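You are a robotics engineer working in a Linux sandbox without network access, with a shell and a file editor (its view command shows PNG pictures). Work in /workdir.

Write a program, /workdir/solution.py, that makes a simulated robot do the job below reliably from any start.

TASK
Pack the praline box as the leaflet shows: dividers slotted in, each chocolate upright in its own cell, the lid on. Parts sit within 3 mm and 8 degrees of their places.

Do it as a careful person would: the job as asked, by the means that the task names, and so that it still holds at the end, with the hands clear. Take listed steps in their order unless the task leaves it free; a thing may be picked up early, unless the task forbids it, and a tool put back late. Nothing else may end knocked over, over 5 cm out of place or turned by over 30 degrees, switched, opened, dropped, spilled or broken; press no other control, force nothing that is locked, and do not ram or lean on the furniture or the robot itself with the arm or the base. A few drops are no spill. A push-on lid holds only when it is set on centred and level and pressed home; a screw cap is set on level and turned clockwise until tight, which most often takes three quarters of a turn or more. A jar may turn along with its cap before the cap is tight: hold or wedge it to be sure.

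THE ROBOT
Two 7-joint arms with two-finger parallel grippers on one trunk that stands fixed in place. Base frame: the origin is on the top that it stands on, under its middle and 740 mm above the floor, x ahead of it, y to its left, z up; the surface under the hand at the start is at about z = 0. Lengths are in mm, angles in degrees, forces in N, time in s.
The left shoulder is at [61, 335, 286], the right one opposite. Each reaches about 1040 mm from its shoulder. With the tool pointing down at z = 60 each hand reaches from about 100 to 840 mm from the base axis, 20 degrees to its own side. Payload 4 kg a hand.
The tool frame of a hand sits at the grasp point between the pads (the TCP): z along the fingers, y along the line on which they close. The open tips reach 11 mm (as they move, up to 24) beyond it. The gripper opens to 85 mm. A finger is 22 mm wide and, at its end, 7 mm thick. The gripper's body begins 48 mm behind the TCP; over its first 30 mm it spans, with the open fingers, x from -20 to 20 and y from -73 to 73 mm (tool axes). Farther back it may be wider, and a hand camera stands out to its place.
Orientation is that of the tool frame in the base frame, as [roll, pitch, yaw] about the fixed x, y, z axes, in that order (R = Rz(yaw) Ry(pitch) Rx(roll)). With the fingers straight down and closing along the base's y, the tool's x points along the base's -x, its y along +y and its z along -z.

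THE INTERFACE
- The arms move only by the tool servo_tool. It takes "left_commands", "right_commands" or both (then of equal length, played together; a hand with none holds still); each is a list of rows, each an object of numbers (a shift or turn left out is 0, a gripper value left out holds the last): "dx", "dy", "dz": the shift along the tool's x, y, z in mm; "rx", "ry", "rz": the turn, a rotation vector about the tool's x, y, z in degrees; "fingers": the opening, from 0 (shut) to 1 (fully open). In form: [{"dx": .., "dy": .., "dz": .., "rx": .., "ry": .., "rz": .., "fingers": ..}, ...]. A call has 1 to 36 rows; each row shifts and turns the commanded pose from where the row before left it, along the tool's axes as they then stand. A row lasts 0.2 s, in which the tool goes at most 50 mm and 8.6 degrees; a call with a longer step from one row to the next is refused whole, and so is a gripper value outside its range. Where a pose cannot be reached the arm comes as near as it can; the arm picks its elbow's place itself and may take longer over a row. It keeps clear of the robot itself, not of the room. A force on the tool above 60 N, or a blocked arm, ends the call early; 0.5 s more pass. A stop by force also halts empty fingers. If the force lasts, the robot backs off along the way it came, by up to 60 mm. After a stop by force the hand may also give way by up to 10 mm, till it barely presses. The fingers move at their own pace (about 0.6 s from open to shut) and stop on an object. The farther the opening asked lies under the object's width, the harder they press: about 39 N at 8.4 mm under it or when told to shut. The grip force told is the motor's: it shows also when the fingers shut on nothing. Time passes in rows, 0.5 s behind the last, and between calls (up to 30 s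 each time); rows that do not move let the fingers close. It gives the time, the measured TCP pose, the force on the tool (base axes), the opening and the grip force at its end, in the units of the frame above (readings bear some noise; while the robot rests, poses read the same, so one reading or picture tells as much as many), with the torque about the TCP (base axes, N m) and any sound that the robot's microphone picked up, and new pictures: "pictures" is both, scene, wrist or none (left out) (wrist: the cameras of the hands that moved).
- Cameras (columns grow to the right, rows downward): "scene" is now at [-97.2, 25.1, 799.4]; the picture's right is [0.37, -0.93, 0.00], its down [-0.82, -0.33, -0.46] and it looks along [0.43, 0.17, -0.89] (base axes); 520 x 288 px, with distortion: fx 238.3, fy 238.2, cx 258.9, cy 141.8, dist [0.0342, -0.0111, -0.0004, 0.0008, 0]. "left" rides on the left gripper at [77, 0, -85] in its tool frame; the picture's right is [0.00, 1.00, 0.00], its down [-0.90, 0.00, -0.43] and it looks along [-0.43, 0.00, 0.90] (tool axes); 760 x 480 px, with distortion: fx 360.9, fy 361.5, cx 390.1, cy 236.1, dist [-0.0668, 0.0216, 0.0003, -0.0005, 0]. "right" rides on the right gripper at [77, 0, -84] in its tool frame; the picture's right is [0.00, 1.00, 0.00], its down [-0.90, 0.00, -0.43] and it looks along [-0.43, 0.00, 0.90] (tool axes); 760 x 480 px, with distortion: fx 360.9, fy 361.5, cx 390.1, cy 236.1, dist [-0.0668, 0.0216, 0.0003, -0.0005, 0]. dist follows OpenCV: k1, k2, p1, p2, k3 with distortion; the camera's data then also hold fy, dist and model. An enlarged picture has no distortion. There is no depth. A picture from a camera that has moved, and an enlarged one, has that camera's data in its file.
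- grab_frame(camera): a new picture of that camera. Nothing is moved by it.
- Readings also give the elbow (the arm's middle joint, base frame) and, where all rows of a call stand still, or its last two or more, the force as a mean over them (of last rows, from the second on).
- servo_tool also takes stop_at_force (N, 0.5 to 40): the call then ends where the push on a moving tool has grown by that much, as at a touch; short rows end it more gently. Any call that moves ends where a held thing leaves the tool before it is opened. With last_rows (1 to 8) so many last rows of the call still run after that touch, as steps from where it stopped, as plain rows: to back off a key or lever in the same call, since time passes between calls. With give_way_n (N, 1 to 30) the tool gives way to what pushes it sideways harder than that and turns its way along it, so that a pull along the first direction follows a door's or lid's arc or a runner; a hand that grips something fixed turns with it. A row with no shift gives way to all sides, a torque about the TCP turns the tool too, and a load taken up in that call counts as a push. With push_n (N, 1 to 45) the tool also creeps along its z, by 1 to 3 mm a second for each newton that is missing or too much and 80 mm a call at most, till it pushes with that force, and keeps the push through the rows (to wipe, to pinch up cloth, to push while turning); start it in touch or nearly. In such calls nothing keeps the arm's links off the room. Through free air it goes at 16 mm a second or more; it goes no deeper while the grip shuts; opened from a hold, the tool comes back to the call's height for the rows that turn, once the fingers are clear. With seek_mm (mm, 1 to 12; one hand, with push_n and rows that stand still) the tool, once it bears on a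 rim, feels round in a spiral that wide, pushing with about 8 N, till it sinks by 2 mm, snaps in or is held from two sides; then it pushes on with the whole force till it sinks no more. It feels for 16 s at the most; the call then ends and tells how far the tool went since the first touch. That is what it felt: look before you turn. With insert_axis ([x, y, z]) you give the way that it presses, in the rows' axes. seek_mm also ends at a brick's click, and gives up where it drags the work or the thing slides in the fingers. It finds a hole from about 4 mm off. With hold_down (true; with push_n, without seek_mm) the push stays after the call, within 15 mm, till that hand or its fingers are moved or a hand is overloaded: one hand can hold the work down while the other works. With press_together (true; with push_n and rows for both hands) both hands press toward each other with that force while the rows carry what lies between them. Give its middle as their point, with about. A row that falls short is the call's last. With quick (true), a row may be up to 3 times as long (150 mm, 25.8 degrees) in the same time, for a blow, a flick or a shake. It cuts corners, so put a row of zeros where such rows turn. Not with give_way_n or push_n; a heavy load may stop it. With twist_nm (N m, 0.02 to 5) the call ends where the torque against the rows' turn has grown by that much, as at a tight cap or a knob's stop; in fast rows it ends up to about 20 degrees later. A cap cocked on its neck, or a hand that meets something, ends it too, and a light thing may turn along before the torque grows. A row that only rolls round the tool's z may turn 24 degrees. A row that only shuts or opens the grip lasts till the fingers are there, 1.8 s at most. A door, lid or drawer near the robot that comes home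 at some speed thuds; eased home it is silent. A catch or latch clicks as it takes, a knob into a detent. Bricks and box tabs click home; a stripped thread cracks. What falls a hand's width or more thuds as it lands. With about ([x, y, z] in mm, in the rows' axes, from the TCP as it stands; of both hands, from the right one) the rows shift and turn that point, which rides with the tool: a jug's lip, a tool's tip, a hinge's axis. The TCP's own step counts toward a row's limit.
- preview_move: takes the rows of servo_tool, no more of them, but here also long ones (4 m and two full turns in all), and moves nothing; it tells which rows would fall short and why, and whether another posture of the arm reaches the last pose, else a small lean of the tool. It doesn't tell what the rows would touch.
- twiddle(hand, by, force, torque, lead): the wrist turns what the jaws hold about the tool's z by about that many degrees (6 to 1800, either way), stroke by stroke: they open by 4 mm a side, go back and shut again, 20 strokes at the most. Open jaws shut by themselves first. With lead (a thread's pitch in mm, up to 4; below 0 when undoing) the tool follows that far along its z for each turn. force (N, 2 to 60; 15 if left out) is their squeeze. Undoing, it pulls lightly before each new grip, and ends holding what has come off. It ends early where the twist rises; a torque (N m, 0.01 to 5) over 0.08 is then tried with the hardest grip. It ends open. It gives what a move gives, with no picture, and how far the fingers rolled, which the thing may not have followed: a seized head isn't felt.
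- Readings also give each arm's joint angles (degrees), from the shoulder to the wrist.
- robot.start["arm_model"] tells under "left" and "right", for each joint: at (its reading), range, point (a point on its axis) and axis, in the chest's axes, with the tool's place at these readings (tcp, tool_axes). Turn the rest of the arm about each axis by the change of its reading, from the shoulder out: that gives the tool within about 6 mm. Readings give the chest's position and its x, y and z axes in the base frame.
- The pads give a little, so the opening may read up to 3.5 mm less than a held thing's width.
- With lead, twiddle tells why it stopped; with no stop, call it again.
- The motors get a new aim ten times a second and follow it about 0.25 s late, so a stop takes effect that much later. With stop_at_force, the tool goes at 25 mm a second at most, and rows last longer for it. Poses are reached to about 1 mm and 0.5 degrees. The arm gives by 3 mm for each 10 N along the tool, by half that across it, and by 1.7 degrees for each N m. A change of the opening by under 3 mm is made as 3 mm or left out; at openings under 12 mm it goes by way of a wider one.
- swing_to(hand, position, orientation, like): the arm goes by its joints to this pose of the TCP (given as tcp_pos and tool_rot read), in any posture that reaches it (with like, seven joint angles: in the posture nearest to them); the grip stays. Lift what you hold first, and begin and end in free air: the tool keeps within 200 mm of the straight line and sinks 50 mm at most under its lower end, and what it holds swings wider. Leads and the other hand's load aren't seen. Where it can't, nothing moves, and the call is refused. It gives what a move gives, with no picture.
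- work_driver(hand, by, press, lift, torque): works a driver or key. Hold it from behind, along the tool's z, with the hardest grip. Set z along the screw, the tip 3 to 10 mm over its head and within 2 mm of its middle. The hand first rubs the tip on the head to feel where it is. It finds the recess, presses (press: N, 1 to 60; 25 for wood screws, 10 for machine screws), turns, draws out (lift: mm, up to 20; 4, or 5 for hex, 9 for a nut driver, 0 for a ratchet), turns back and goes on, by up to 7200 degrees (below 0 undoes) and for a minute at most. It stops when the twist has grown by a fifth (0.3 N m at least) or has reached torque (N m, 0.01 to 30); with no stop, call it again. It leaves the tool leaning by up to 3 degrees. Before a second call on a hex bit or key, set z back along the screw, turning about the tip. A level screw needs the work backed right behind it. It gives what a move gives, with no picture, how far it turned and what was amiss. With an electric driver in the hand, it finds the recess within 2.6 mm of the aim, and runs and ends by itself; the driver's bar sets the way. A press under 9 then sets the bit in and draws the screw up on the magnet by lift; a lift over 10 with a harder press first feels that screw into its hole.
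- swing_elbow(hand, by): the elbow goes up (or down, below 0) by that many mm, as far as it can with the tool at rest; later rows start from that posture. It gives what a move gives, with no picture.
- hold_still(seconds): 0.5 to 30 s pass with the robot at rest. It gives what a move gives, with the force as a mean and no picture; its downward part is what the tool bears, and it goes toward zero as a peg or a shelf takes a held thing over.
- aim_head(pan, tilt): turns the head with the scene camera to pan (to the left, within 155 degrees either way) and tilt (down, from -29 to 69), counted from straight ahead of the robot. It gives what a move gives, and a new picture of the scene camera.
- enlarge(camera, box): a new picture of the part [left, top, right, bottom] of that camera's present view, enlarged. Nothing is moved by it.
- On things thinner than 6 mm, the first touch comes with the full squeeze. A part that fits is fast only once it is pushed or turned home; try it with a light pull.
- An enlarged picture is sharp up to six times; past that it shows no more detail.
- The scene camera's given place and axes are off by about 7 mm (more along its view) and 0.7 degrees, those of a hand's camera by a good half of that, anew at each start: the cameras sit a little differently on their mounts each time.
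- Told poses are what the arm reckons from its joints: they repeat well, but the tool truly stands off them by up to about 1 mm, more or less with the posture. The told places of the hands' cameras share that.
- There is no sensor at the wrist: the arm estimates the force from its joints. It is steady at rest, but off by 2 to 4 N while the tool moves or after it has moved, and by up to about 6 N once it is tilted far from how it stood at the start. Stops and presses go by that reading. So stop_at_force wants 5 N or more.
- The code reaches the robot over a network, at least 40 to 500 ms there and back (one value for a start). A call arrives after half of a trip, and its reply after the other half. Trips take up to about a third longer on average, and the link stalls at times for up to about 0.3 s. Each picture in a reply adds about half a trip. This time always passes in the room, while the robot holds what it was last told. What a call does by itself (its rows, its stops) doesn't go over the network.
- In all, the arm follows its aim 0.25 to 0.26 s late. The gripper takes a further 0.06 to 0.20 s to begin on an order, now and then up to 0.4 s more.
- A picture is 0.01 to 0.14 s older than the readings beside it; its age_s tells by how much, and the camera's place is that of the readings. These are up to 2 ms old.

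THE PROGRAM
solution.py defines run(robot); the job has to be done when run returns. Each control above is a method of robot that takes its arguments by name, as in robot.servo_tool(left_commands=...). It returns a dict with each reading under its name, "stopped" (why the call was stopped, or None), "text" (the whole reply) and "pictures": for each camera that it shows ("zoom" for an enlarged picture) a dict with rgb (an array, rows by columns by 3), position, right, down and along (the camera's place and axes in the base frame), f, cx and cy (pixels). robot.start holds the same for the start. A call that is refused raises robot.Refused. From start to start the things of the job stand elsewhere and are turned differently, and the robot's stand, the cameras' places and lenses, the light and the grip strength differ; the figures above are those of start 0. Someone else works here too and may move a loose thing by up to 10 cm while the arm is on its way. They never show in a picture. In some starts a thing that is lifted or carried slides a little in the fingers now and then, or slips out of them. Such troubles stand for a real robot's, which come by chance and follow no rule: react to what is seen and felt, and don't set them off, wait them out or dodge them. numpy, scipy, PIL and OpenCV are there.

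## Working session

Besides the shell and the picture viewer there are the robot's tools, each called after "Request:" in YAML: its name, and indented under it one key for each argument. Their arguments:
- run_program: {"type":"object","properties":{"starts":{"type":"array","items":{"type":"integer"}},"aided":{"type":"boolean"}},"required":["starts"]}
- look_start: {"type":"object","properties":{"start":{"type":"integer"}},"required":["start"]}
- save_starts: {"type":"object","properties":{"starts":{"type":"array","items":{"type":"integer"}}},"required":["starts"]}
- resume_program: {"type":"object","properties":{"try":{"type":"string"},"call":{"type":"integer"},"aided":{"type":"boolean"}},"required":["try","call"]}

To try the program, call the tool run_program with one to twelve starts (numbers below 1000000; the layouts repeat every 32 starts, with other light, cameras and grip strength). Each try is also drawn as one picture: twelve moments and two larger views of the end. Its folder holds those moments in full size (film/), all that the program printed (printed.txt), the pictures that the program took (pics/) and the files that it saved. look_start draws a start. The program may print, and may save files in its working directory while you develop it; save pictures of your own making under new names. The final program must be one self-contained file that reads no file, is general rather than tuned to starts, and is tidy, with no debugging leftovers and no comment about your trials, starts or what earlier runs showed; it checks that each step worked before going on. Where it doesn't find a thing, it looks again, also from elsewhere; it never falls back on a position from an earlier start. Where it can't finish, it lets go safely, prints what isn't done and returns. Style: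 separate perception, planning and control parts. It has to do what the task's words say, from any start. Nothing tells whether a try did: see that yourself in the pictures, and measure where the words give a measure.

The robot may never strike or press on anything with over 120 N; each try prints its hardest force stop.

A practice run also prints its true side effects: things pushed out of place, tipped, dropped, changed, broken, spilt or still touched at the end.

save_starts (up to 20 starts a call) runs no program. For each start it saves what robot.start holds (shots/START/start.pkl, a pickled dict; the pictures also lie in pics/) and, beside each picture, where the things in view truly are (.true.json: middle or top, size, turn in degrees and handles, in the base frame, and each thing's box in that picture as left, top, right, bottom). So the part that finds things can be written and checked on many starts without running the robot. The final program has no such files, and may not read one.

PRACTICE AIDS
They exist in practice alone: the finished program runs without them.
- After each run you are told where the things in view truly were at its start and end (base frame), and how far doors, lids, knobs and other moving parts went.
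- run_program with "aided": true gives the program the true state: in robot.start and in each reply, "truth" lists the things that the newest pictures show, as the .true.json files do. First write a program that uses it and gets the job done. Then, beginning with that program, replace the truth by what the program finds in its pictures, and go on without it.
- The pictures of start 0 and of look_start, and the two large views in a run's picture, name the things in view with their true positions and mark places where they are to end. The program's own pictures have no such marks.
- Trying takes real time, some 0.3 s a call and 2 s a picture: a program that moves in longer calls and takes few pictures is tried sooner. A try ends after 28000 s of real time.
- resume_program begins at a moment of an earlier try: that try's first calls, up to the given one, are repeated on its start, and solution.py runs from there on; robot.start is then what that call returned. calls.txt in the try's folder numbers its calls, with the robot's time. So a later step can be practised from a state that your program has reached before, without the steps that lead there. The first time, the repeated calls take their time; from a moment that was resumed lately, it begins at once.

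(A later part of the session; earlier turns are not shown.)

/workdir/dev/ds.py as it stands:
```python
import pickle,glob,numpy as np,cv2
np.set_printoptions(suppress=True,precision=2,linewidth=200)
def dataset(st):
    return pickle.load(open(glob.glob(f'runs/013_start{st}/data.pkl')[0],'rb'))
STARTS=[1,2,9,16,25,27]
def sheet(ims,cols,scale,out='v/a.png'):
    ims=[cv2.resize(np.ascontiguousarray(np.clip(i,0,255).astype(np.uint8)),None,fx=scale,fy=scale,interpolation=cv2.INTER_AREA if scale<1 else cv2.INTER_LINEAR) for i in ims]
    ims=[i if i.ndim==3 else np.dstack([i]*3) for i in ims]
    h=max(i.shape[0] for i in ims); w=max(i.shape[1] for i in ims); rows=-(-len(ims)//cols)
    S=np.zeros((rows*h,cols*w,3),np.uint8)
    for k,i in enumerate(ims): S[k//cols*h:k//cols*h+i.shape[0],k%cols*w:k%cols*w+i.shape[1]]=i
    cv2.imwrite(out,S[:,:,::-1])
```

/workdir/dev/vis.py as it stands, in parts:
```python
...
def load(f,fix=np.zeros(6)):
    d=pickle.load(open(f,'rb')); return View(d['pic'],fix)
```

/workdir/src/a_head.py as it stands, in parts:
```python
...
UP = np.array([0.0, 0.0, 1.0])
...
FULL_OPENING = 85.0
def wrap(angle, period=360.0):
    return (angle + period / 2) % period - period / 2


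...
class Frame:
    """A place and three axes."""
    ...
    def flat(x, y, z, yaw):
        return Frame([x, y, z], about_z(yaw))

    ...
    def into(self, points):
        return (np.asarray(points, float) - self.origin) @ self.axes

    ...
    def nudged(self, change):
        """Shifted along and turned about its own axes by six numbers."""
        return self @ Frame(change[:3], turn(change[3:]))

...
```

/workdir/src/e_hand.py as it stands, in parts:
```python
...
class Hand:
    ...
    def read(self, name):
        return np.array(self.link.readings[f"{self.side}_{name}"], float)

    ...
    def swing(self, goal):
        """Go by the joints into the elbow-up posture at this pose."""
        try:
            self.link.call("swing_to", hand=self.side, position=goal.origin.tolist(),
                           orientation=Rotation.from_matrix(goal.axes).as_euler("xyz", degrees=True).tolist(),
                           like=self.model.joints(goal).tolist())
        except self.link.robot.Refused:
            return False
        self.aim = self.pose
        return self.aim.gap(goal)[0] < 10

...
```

View /workdir/v/a.png

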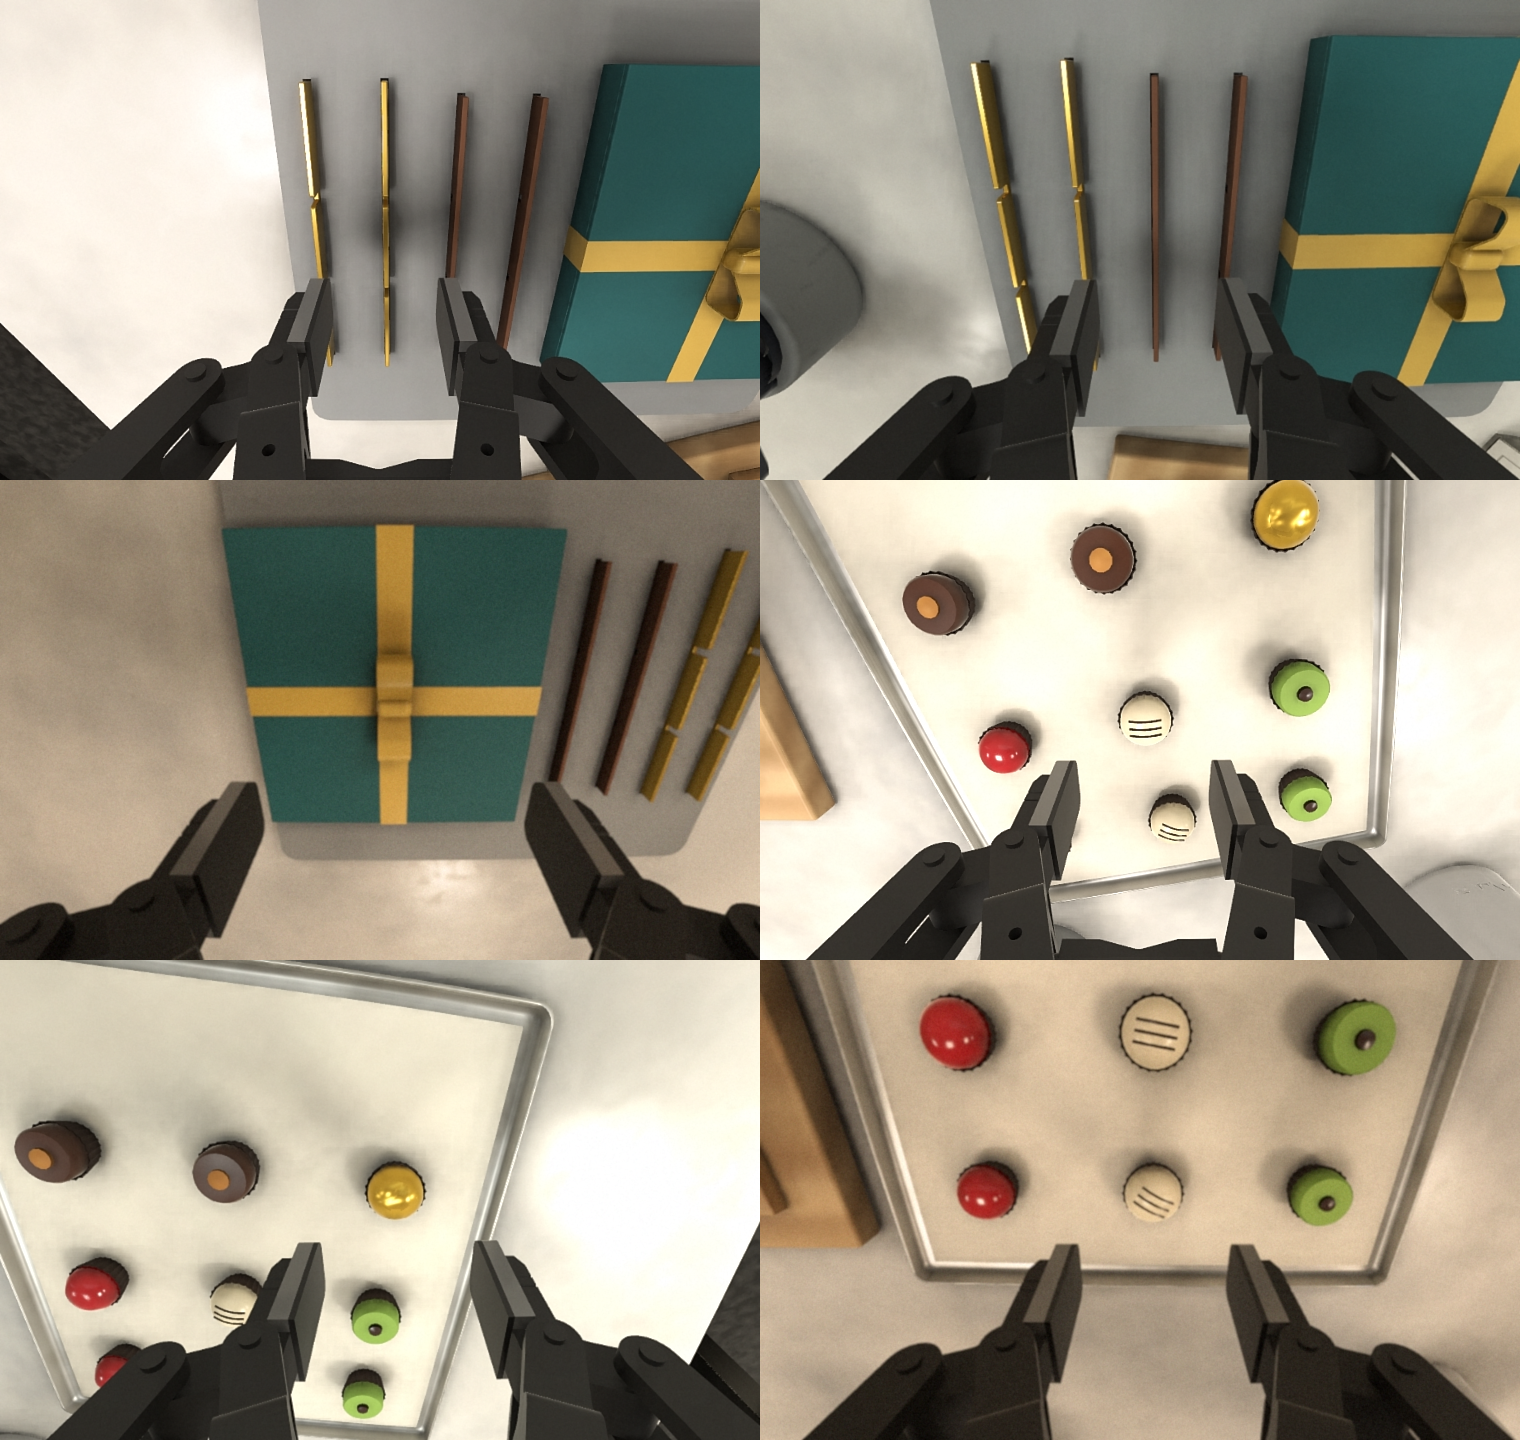

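```bash
cd /workdir; cat > src/b1_view.py <<'E'
def white_gains(rgb):
    """Channel gains that turn the table grey."""
    pixels = rgb.reshape(-1, 3)[::7].astype(float)
    pixels = pixels[pixels.max(axis=1) < 250]
    pixels = pixels[pixels[:, 2] >= np.percentile(pixels[:, 2], 65)]
    return np.median(pixels[:, 1:2] / np.maximum(pixels, 1), axis=0)


def colour_classes(rgb):
    """Masks of the job's colours for an array of white-balanced pixels."""
    hsv = cv2.cvtColor(rgb.reshape(-1, 1, 3).astype(np.float32) + 4, cv2.COLOR_RGB2HSV).reshape(rgb.shape)
    hue, saturation, value = wrap(hsv[..., 0] - 150) + 150, hsv[..., 1], hsv[..., 2]
    return {
        "teal": (hue > 140) & (hue < 215) & (saturation > 0.22) & (value > 18),
        "gold": (hue > 35) & (hue < 62) & (saturation > 0.48) & (value > 50),
        "brown": (hue > 2) & (hue < 30) & (saturation > 0.25) & (value > 25),
        "red": (hue <= 4) & (saturation > 0.55) & (value > 50),
        "green": (hue > 68) & (hue < 125) & (saturation > 0.3) & (value > 50),
    }


class View:
    """A hand camera's picture, with the mapping between its pixels and the base frame."""

    def __init__(self, picture, tool, opening, mount, gains):
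        self.rgb = (picture["rgb"] * gains).astype(np.float32)
        self.focal = np.array([picture["f"], picture.get("fy", picture["f"])])
        self.centre = np.array([picture["cx"], picture["cy"]])
        self.distortion = np.array(picture.get("dist", np.zeros(5)), float)
        axes = np.array([picture["right"], picture["down"], picture["along"]], float).T
        self.told = Frame(picture["position"], Rotation.from_matrix(axes).as_matrix())
        self.camera = self.told.nudged(mount)
        self.tool = tool
        self.free = self.beside_fingers(opening)

    def project(self, points):
        local = self.camera.into(points)
        depth = np.maximum(local[..., 2], 1.0)
        x, y = np.clip(local[..., 0] / depth, -2, 2), np.clip(local[..., 1] / depth, -2, 2)
        k1, k2, p1, p2, k3 = self.distortion
        r2 = x * x + y * y
        limited = np.minimum(r2, 2.0)
        radial = 1 + limited * (k1 + limited * (k2 + limited * k3))
        return np.stack([x * radial + 2 * p1 * x * y + p2 * (r2 + 2 * x * x),
                         y * radial + p1 * (r2 + 2 * y * y) + 2 * p2 * x * y], -1) * self.focal + self.centre

    def beside_fingers(self, opening):
        free = np.ones(self.rgb.shape[:2], np.uint8)
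        inner, tip = opening / 2 - 0.5, 24.5 - 13 * (opening / FULL_OPENING) ** 2.4
        parts = [[(11.5, inner, tip), (11.5, inner + 9, tip), (7, inner + 17, tip - 5),
                  (11.5, inner, tip - 39), (14, inner + 18, tip - 39)],
                 [(15, inner + 6, tip - 36), (15, inner + 31, tip - 36), (21, 5, -50), (21, 75, -50)],
                 [(21, 0, -43), (21, 75, -43), (30, 0, -70), (30, 75, -70)]]
        for part in parts:
            for side in (1, -1):
                corners = np.vstack([np.array(part) * [flip, side, 1] for flip in (1, -1)])
                outline = cv2.convexHull(self.project(self.tool.out(corners)).astype(np.int32))
                cv2.fillConvexPoly(free, outline, 0)
        return free

    def sample(self, pixels):
        """Colours at a two-dimensional array of pixels, and which of them the camera sees."""
        u, v = pixels[..., 0].astype(np.float32), pixels[..., 1].astype(np.float32)
        return (cv2.remap(self.rgb, u, v, cv2.INTER_LINEAR, borderMode=cv2.BORDER_REPLICATE),
                cv2.remap(self.free, u, v, cv2.INTER_NEAREST) > 0)

    def chart(self, frame, half_x, half_y, step):
        """The frame's plane as seen from above: its points, their colours and which are in view."""
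        x, y = np.meshgrid(np.arange(-half_x, half_x + 1e-6, step), np.arange(-half_y, half_y + 1e-6, step),
                           indexing="ij")
        points = frame.out(np.stack([x, y, np.zeros_like(x)], -1))
        return (points, *self.sample(self.project(points)))

    def table_chart(self, height, step):
        """A chart of all that the camera sees of the level plane at this height."""
        drop = self.camera.origin[2] - height
        along = self.camera.axes[:, 2]
        middle = self.camera.origin + along * drop / max(-along[2], 0.6)
        return self.chart(Frame.flat(middle[0], middle[1], height, self.tool.yaw), 0.9 * drop, 1.1 * drop, step)


class Edges:
    """Points of a model's outline, each with the way out of the part, in the model's frame."""

    def __init__(self, points, tangents, outward):
        self.points, self.tangents, self.outward = (np.array(a, float) for a in (points, tangents, outward))

    @staticmethod
    def along(lines, spacing):
        """From straight lines, each given as start, end and outward direction."""
        rows = []
        for start, end, outward in lines:
            start, span = np.array(start, float), np.subtract(end, start)
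            length = np.linalg.norm(span)
            rows += [(start + share * span, span / length, outward)
                     for share in np.linspace(0, 1, int(length / spacing) + 2)]
        return Edges(*zip(*rows))


class EdgeMatch:
    """Where a picture shows a model's edges: a rise of one colour channel on the way out of the part."""

    def __init__(self, view, frame, edges, reach, channel, plausible, bias=0.0):
        self.view, self.points = view, edges.points
        pixels = view.project(frame.out(edges.points))
        tangents = view.project(frame.out(edges.points + 0.5 * edges.tangents)) - pixels
        tangents /= np.linalg.norm(tangents, axis=1, keepdims=True) + 1e-9
        normals = tangents[:, ::-1] * [-1, 1]
        outward = view.project(frame.out(edges.points + 0.5 * edges.outward)) - pixels
        self.normals = normals * np.sign(np.sum(outward * normals, axis=1, keepdims=True))
        offsets = np.arange(-reach - 3, reach + 3.01, 0.5)
        lines = pixels[:, None] + self.normals[:, None] * offsets[None, :, None]
        colours = np.mean([view.sample(lines + side * tangents[:, None])[0] for side in (-1.5, -0.5, 0.5, 1.5)], axis=0)
        free = view.sample(lines)[1]
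        rise = gaussian_filter1d(colours[..., channel], 1.4, axis=1, order=1)
        before, after = np.roll(colours, 4, axis=1), np.roll(colours, -4, axis=1)
        peak = (rise >= np.roll(rise, 1, axis=1)) & (rise >= np.roll(rise, -1, axis=1))
        usable = peak & plausible(before, after) & np.roll(free, 3, axis=1) & np.roll(free, -3, axis=1)
        score = rise * usable * (np.abs(offsets) <= reach)
        rows, best = np.arange(len(pixels)), np.clip(score.argmax(axis=1), 1, len(offsets) - 2)
        low, mid, high = (rise[rows, best + k] for k in (-1, 0, 1))
        offset = offsets[best] + 0.25 * (low - high) / np.minimum(low - 2 * mid + high, -1e-6) - bias
        self.pixels = pixels + self.normals * offset[:, None]
        self.visible = free[:, len(offsets) // 2]
        self.found = score[rows, best] > 2.0

    def misfit(self, frame):
        """Pixels by which each found edge point lies off the model at this frame."""
        error = np.sum((self.view.project(frame.out(self.points)) - self.pixels) * self.normals, axis=1)
        return error[self.found]

    def support(self, frame, tolerance=1.2):
        """The share of the visible outline that the picture bears out."""
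        return np.sum(np.abs(self.misfit(frame)) < tolerance) / max(self.visible.sum(), 0.4 * len(self.visible))


LEVEL = (0, 1, 5)


def fit_frame(frame, match_at, reaches, freedoms=LEVEL, stiffness=0.02):
    """Move a frame along the given freedoms till its model's edges lie on the picture's; also gives the support."""
    basis = np.eye(6)[list(freedoms)]
    for reach in reaches:
        matches = match_at(frame, reach)

        def misfit(change):
            moved = frame.nudged(change @ basis)
            return np.concatenate([match.misfit(moved) for match in matches] + [stiffness * change])

        change = least_squares(misfit, np.zeros(len(basis)), loss="soft_l1" if reach > 3 else "cauchy",
                               f_scale=0.5, max_nfev=25).x
        frame = frame.nudged(change @ basis)
    return frame, min(match.support(frame) for match in matches)


E
cat > src/b2_box.py <<'E'
def leaves_teal(before, after):
    return colour_classes(before)["teal"] & (after[..., 0] > 1.5 * before[..., 0])


def rim_edges(view, box):
    """The edges of the rim that stand free against their background from this camera."""
    camera, lines = box.into(view.camera.origin), []
    for axis in (0, 1):
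        for sign in (1, -1):
            normal, span = sign * np.eye(3)[axis], np.eye(3)[1 - axis] * (BOX_HALF[1 - axis] - 7)
            outer, inner = BOX_HALF[axis], BOX_HALF[axis] - WALL
            for place, way in ((outer, 1), (inner, -1)):
                if (place - camera @ normal) * way > 0:
                    middle = normal * place + RIM_Z * UP
                    lines.append((middle - span, middle + span, way * normal))
    return Edges.along(lines, 4.0)


def match_rim(view, box, reach):
    return EdgeMatch(view, box, rim_edges(view, box), reach, 0, leaves_teal)


def fit_box(view, guess, reaches=(14, 6, 2.5)):
    box, support = fit_frame(guess, lambda frame, reach: [match_rim(view, frame, reach)], reaches)
    return box if support > 0.55 else None


E
cat > dev/t6.py <<'E'
exec(open('dev/ds.py').read())
for f in ('a_head','b1_view','b2_box'): exec(open(f'src/{f}.py').read())
BOX_HALF=np.array([72.3,78.3]); WALL=3.0; RIM_Z=50.
out={}
for st in STARTS:
    D,T=dataset(st); b=[t for t in T if t['name']=='praline box'][0]
    for side in ('left','right'):
        G=[white_gains(d['pic']['rgb']) for d in D if d['side']==side and d['tag']=='survey']; g=np.median(G,0)
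        V=[View(d['pic'],Frame(*d['tool']),d['width'],np.zeros(6),g) for d in D if d['side']==side and d['tag']=='calib']
        x=np.r_[np.zeros(6),b['centre'][:2],0,0,0,0,0]
        for reach in (16,6,2.5,2.5):
            for v in V: v.camera=v.told.nudged(x[:6])
            M=[match_rim(v,Frame.flat(x[6],x[7],0,x[8]),reach) for v in V]
            P0=[m.points.copy() for m in M]
            def res(x,sep=False):
                o=[]
                for v,m,p in zip(V,M,P0):
                    v.camera=v.told.nudged(x[:6]); m.points=p*[1+x[10]/72.3,1+x[11]/78.3,1]; o.append(m.misfit(Frame.flat(x[6],x[7],0,x[8]))+x[9])
                return o if sep else np.concatenate(o+[x[:3]/8,x[3:6]/1,x[9:]*(100 if reach>3 else .1)])
            x=least_squares(res,x,loss='soft_l1',f_scale=.4).x
        r=res(x,True)
        per=[fit_box(v,Frame.flat(x[6],x[7],0,x[8])) for v in V]
        print(st,side,g,np.ptp(G,axis=0).max().round(2),x[:12],np.array([e.std() for e in r]),'scatter',np.std([[*p.origin[:2],p.yaw] for p in per],0))
        out[st,side]=(x[:6],g)
pickle.dump(out,open('dev/cal.pkl','wb'))
ims=[]
for st,i in [(1,18),(25,19),(27,20),(1,21)]:
    D,T=dataset(st); d=D[i]; v=View(d['pic'],Frame(*d['tool']),d['width'],*out[st,d['side']]); im=v.rgb.copy(); im[v.free==0]+=[70,0,70]; ims.append(im)
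sheet(ims,2,.7)
E
python3 dev/t6.py
```

```text
1 left [0.96 1.   1.07] 0.01 [  3.16  -0.8  -11.41   0.15  -0.02  -0.18 275.1  234.42   0.55   0.64  -0.33  -0.33] [0.21 0.37 0.26 0.5  0.4 ] scatter [0.28 0.22 0.03]
1 right [0.96 1.   1.1 ] 0.04 [ -0.81  -0.37   3.39  -0.34   0.24   0.26 276.62 235.59  -0.12   1.    -1.07  -1.16] [0.13 0.32 0.21 0.33 0.23] scatter [0.2  0.36 0.22]Traceback (most recent call last):
  File "/workdir/dev/t6.py", line 23, in <module>
    print(st,side,g,np.ptp(G,axis=0).max().round(2),x[:12],np.array([e.std() for e in r]),'scatter',np.std([[*p.origin[:2],p.yaw] for p in per],0))
                                                                                                              ^^^^^^^^
AttributeError: 'NoneType' object has no attribute 'origin'
```

View /workdir/v/a.png

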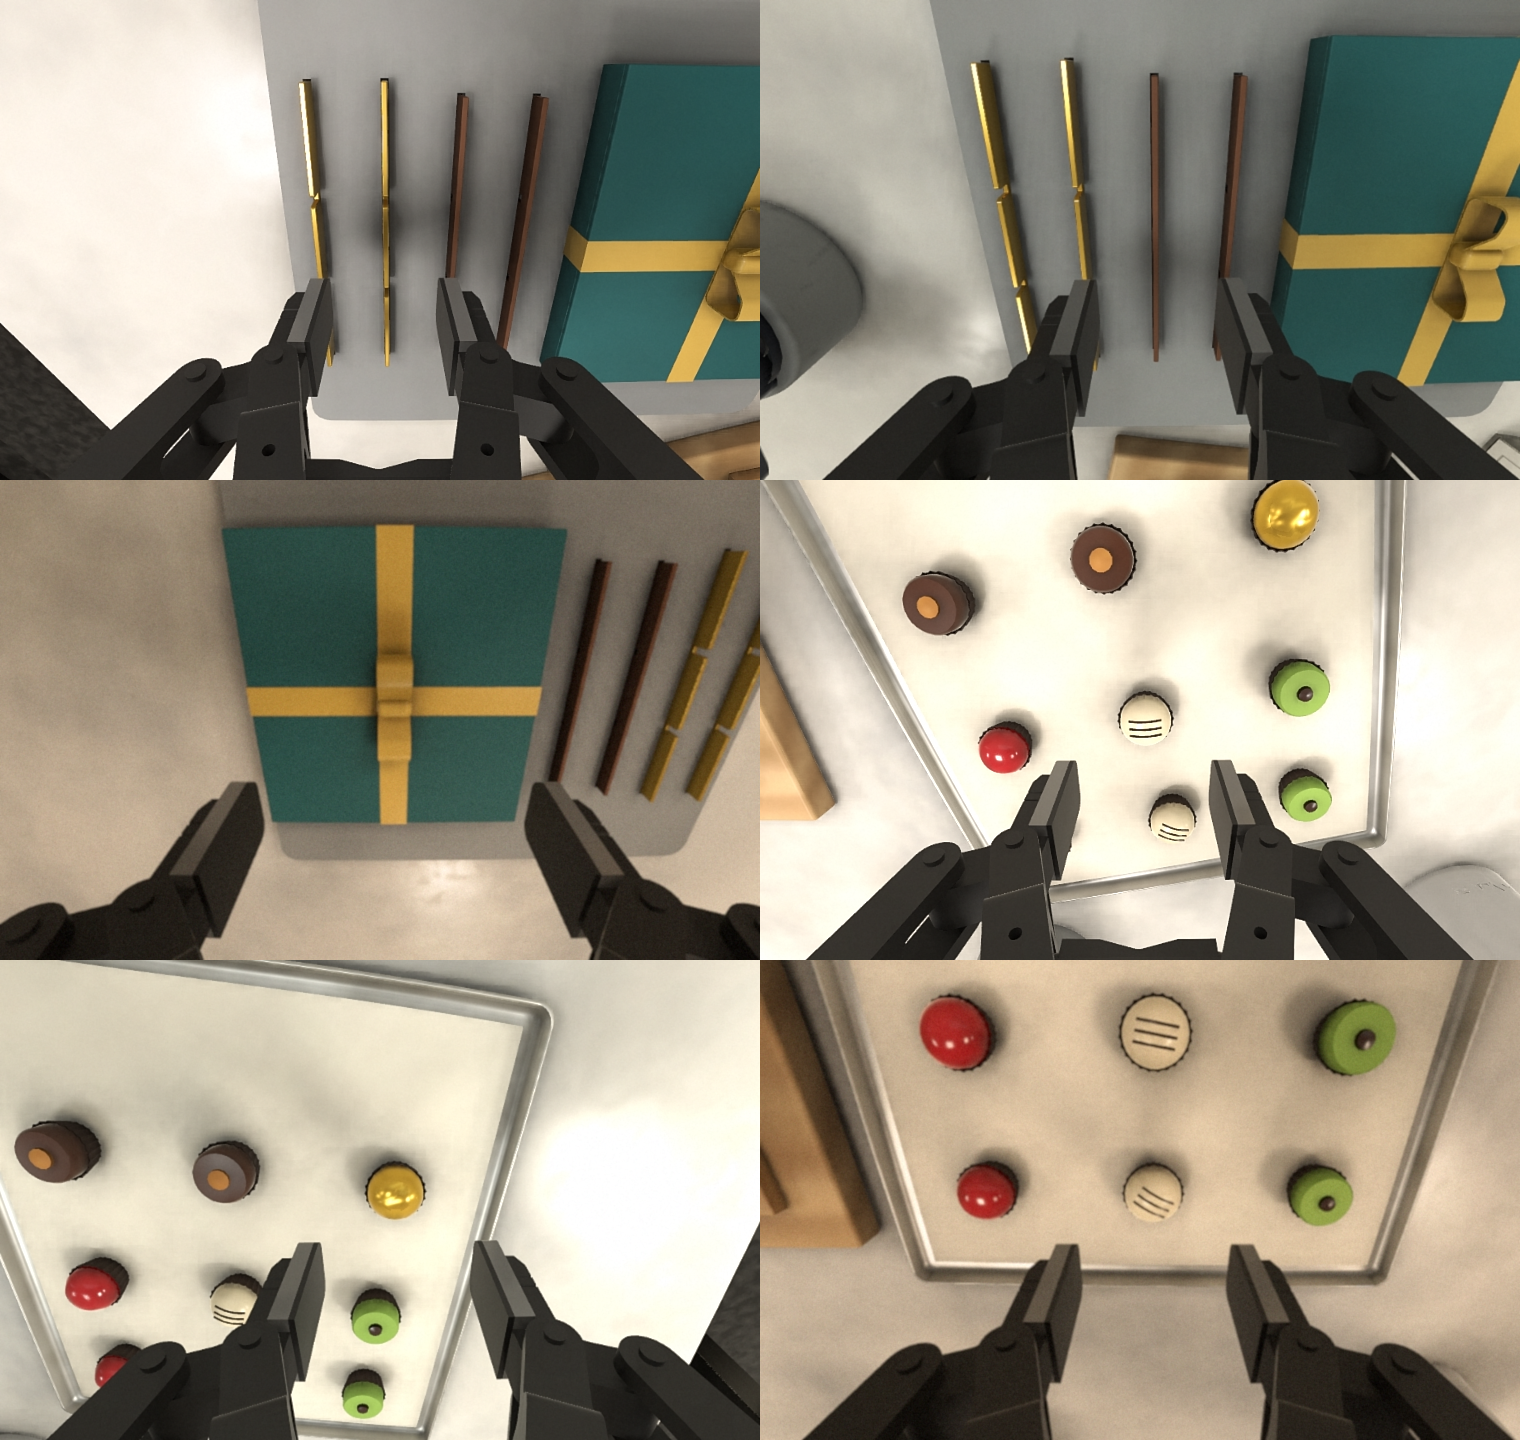

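```bash
cd /workdir; cat > dev/t6.py <<'E'
exec(open('dev/ds.py').read())
for f in ('a_head','b1_view','b2_box'): exec(open(f'src/{f}.py').read())
BOX_HALF=np.array([72.3,78.3]); WALL=3.0; RIM_Z=50.
import sys
out={}
for st in STARTS:
    D,T=dataset(st); b=[t for t in T if t['name']=='praline box'][0]
    for side in ('left','right'):
        G=[white_gains(d['pic']['rgb']) for d in D if d['side']==side and d['tag']=='survey']; g=np.median(G,0)
        V=[View(d['pic'],Frame(*d['tool']),d['width'],np.zeros(6),g) for d in D if d['side']==side and d['tag']=='calib']
        x=np.r_[np.zeros(6),b['centre'][:2],0,0,0,0,0,0]; f0=V[0].focal.copy(); c0=V[0].centre.copy(); k0=V[0].distortion.copy()
        W=np.array(eval(sys.argv[1]))
        def setv(v,x):
            v.camera=v.told.nudged(x[:6]); v.focal=f0*(1+x[10]/100); v.centre=c0+x[11:13]; v.distortion=k0+[x[13]/100,0,0,0,0]
        for reach in (24,12,6,2.5,2.5):
            for v in V: setv(v,x)
            M=[match_rim(v,Frame.flat(x[6],x[7],0,x[8]),reach) for v in V]
            def res(x,sep=False):
                o=[]
                for v,m in zip(V,M):
                    setv(v,x); o.append(m.misfit(Frame.flat(x[6],x[7],0,x[8]))+x[9])
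                return o if sep else np.concatenate(o+[x[:3]/8,x[3:6]/1,x[9:]*(100 if reach>6 else W)])
            x=least_squares(res,x,loss='soft_l1',f_scale=.4).x
        r=res(x,True)
        per=[fit_frame(Frame.flat(x[6],x[7],0,x[8]),lambda f,r:[match_rim(v,f,r)],(6,2.5)) for v in V]
        print(st,side[0],x[:6],x[6:9]-[*b['centre'][:2],0],x[9:],'rms',np.concatenate(r).std().round(2),'sc',np.std([[*p.origin[:2],p.yaw] for p,_ in per],0),'sup',np.min([s for _,s in per]).round(2))
        out[st,side]=(x[:6],g)
pickle.dump(out,open('dev/cal.pkl','wb'))
E
python3 dev/t6.py "[.1,.1,.1,.1,.1]"; python3 dev/t6.py "[.1,100,100,100,100]"
```

```text
1 l [  3.2   -0.85 -11.45   0.13  -0.05  -0.2 ] [ 0.09 -0.57  0.56] [ 0.71 -0.49 -0.18 -0.17  0.08] rms 0.41 sc [0.2  0.33 0.08] sup 0.71
1 r [-0.85 -0.08  1.92 -0.33  0.29  0.24] [ 1.64  0.59 -0.1 ] [-0.01  0.13  0.23  0.16 -0.35] rms 0.27 sc [0.14 0.13 0.02] sup 0.96
2 l [ 4.19  3.13 -1.51 -0.26  0.27 -1.28] [-0.43  0.33  1.45] [ 0.82 -0.95  0.18 -2.43  0.35] rms 0.4 sc [0.27 0.34 0.13] sup 0.49
2 r [-3.9   1.22 -4.29 -0.09 -0.04 -0.37] [-0.06  0.86  0.59] [ 1.09 -1.4  -1.61 -2.84 -0.33] rms 0.28 sc [0.61 0.65 0.06] sup 0.49
9 l [-1.39 -2.41  1.39 -0.21  0.46  0.17] [0.33 0.15 0.09] [ 0.53 -0.19 -1.17  0.07 -0.11] rms 0.35 sc [0.2  0.16 0.09] sup 0.93
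9 r [ 0.47 -4.13  4.32  0.3  -0.01  0.1 ] [ 0.69  0.61 -0.57] [ 0.82 -0.78  0.08 -1.24  0.92] rms 0.27 sc [0.3  0.37 0.07] sup 0.49
16 l [-0.87 -0.47  1.81 -0.03 -0.12 -0.19] [-3.86 -1.9  -2.53] [ 0.55 -0.46 -1.34 -0.27 -0.46] rms 0.27 sc [0.23 0.14 0.06] sup 0.6
16 r [ 4.26  4.52 -2.5  -0.04 -0.4   0.54] [-0.04  0.7  -0.89] [ 0.86 -1.15 -1.66 -2.73 -0.04] rms 0.25 sc [0.44 0.45 0.11] sup 0.49
25 l [-0.57  1.11  3.53  0.06  0.55  0.39] [-0.81 -0.07 -0.19] [ 0.45 -0.27 -0.77 -0.15  0.07] rms 0.28 sc [0.15 0.15 0.08] sup 0.94
25 r [-2.03  1.79  5.42  0.69  0.17  0.95] [ 0.65  0.83 -0.12] [ 0.33 -0.27  0.92 -2.34  0.81] rms 0.48 sc [0.17 0.29 0.06] sup 0.65
27 l [-1.83 -0.54  7.21  0.07  0.2  -0.54] [-0.04  0.19  0.39] [ 0.53 -0.98 -0.43 -1.94  0.19] rms 0.36 sc [0.07 0.08 0.16] sup 0.57
27 r [-0.51  1.51  5.13  0.11  0.    0.33] [-0.12 -0.82 -0.2 ] [ 1.1  -1.42 -0.89 -2.67  0.73] rms 0.44 sc [0.58 0.47 0.03] sup 0.48
1 l [  3.11  -0.85 -12.11   0.12  -0.    -0.21] [ 0.07 -0.57  0.59] [ 0.51 -0.   -0.    0.    0.  ] rms 0.41 sc [0.2  0.27 0.06] sup 0.8
1 r [-0.82 -0.12  1.84 -0.32  0.25  0.24] [ 1.64  0.59 -0.1 ] [ 0.1  0.  -0.  -0.  -0. ] rms 0.27 sc [0.14 0.13 0.02] sup 0.96
2 l [ 4.16  3.35 -2.52 -0.53  0.22 -1.1 ] [-0.43  0.32  1.26] [ 0.22  0.    0.   -0.   -0.  ] rms 0.31 sc [0.18 0.14 0.03] sup 0.92
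2 r [-4.05  1.49 -6.12 -0.37  0.26 -0.48] [-0.05  0.86  0.72] [ 0.2  0.  -0.  -0.  -0. ] rms 0.24 sc [0.14 0.09 0.05] sup 0.77
9 l [-1.48 -2.35  1.13 -0.18  0.72 -0.3 ] [0.33 0.16 0.58] [ 0.43 -0.   -0.    0.    0.  ] rms 0.32 sc [0.16 0.15 0.06] sup 0.96
9 r [ 0.48 -3.96  4.05  0.19 -0.02  0.08] [ 0.68  0.61 -0.54] [ 0.23 -0.   -0.    0.    0.  ] rms 0.29 sc [0.1  0.15 0.05] sup 0.82
16 l [-0.93 -0.39  1.02 -0.02  0.18 -0.68] [-3.84 -1.92 -2.02] [ 0.31 -0.   -0.   -0.   -0.  ] rms 0.21 sc [0.14 0.06 0.02] sup 0.8
16 r [ 4.1   4.79 -3.89 -0.32 -0.09  0.4 ] [-0.03  0.71 -0.72] [ 0.08  0.   -0.   -0.   -0.  ] rms 0.23 sc [0.1  0.07 0.02] sup 0.78
25 l [-0.59  1.21  3.3   0.07  0.74  0.01] [-0.81 -0.07  0.2 ] [ 0.27 -0.   -0.    0.    0.  ] rms 0.26 sc [0.13 0.12 0.05] sup 0.95
25 r [-2.02  1.91  5.54  0.38  0.01  1.07] [ 0.65  0.82 -0.25] [ 0.02  0.    0.   -0.   -0.  ] rms 0.48 sc [0.22 0.23 0.06] sup 0.78
27 l [-1.84 -0.35  6.21 -0.13  0.3  -0.72] [-0.04  0.19  0.59] [-0.12  0.   -0.   -0.   -0.  ] rms 0.36 sc [0.15 0.09 0.05] sup 0.92
27 r [-0.55  1.87  3.91 -0.14  0.21 -0.03] [-0.12 -0.82  0.18] [ 0.15 -0.   -0.    0.    0.  ] rms 0.42 sc [0.23 0.16 0.01] sup 0.89
```

```bash
cd /workdir; cat > dev/lib.py <<'E'
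exec(open('dev/ds.py').read())
import os
for f in sorted(os.listdir('src')):
    if f[0] in 'abc': exec(open(f'src/{f}').read())
CAL=pickle.load(open('dev/cal.pkl','rb'))
def views(st,tags=None):
    D,T=dataset(st)
    for d in D:
        if tags is None or d['tag'] in tags:
            v=View(d['pic'],Frame(*d['tool']),d['width'],*CAL[st,d['side']]); v.truth=d['truth']; v.tag=d['tag']; v.st=st; yield v
E
cat >> src/a_head.py <<'E'
BOX_HALF = np.array([72.3, 78.3])
WALL = 3.0
RIM_Z = 50.0


E
cat > dev/t7.py <<'E'
exec(open('dev/lib.py').read())
S={}
for st in STARTS:
    for v in views(st):
        hsv=cv2.cvtColor(v.rgb+4,cv2.COLOR_RGB2HSV); hsv[...,0]=wrap(hsv[...,0]-150)+150; hsv[...,2]/=np.percentile(hsv[...,2],85)/200; v.rgb=hsv
        for t in v.truth:
            n=t['name']; f=Frame.flat(*t['centre'][:2],0,t['yaw']); a=np.linspace(0,6.28,16); u=np.linspace(-1,1,16); o=np.zeros(16); P={}
            if t['size'][0]==29: P[n]=np.c_[8*np.cos(a),8*np.sin(a),o+22]; P['tray']=np.c_[30*np.cos(a),30*np.sin(a),o+4]
            if 'hazel' in n: P['nut']=np.c_[1.5*np.cos(a),1.5*np.sin(a),o+26]
            if 'strip' in n: P[n]=np.c_[60*u,o,o+30]; P['board']=np.c_[60*u,o+16,o+20]
            if 'lid' in n: P['lid']=np.c_[60*u,50*np.sign(u),o+38]; P['ribbon']=np.c_[np.sign(u)*55+15*u,o,o+39]
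            if n=='praline box': P['wood']=np.c_[o+105,60*u,o+18]; P['floor']=np.c_[30*u,30*u,o+22]
            for k,p in P.items():
                c,ok=v.sample(v.project(f.out(p))[None])
                if ok.all(): S.setdefault(k,[]).append(np.median(c[0],0))
for k,c in S.items():
    c=np.array(c); q=np.percentile(c,[1,10,50,90,99],axis=0); print(k[:14].ljust(14),len(c),'H',q[:,0].round(0),'S',q[:,1],'V',q[:,2].round(0))
E
python3 dev/t7.py
```

```text
pistachio pral 74 H [81. 82. 83. 84. 85.] S [0.43 0.44 0.47 0.48 0.49] V [138. 145. 163. 173. 186.]
tray           336 H [ 37.  40.  44.  76. 182.] S [0.02 0.03 0.04 0.05 0.21] V [166. 180. 196. 208. 215.]
foil bonbon    33 H [43. 43. 44. 45. 45.] S [0.57 0.67 0.69 0.71 0.72] V [138. 143. 152. 160. 164.]
white truffle  91 H [41. 42. 44. 49. 53.] S [0.1  0.11 0.14 0.15 0.17] V [167. 172. 188. 203. 210.]
lolly mould cu 2 H [208. 208. 209. 209. 209.] S [0.39 0.39 0.4  0.4  0.4 ] V [110. 111. 111. 112. 112.]
hazelnut prali 90 H [-5. 10. 17. 19. 30.] S [0.05 0.13 0.4  0.46 0.49] V [ 62.  67.  78. 117. 161.]
nut            91 H [28. 29. 30. 31. 32.] S [0.48 0.53 0.57 0.59 0.6 ] V [134. 145. 160. 172. 183.]
cherry bonbon  89 H [-2. -1. -1. -0.  0.] S [0.52 0.62 0.66 0.69 0.71] V [129. 139. 145. 159. 164.]
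long divider s 43 H [40. 41. 43. 57. 76.] S [0.07 0.14 0.36 0.61 0.7 ] V [ 65.  92. 129. 173. 228.]
board          136 H [187. 206. 213. 219. 224.] S [0.02 0.03 0.05 0.07 0.4 ] V [ 98. 116. 137. 154. 175.]
short divider  57 H [ 13.  16.  19. 136. 232.] S [0.04 0.05 0.33 0.46 0.52] V [ 34.  49.  83. 121. 128.]
lid            21 H [182. 183. 185. 186. 186.] S [0.43 0.44 0.47 0.5  0.51] V [ 93.  97. 110. 122. 132.]
ribbon         27 H [43. 43. 44. 48. 65.] S [0.34 0.45 0.55 0.57 0.59] V [184. 190. 203. 239. 244.]
wood           47 H [32. 33. 34. 34. 35.] S [0.31 0.35 0.37 0.38 0.39] V [132. 150. 166. 173. 180.]
floor          72 H [ 41.  41.  42.  52. 101.] S [0.06 0.07 0.11 0.12 0.13] V [170. 188. 204. 213. 218.]
fountain auger 8 H [46. 47. 48. 56. 57.] S [0.09 0.09 0.11 0.15 0.15] V [136. 144. 163. 193. 194.]
```

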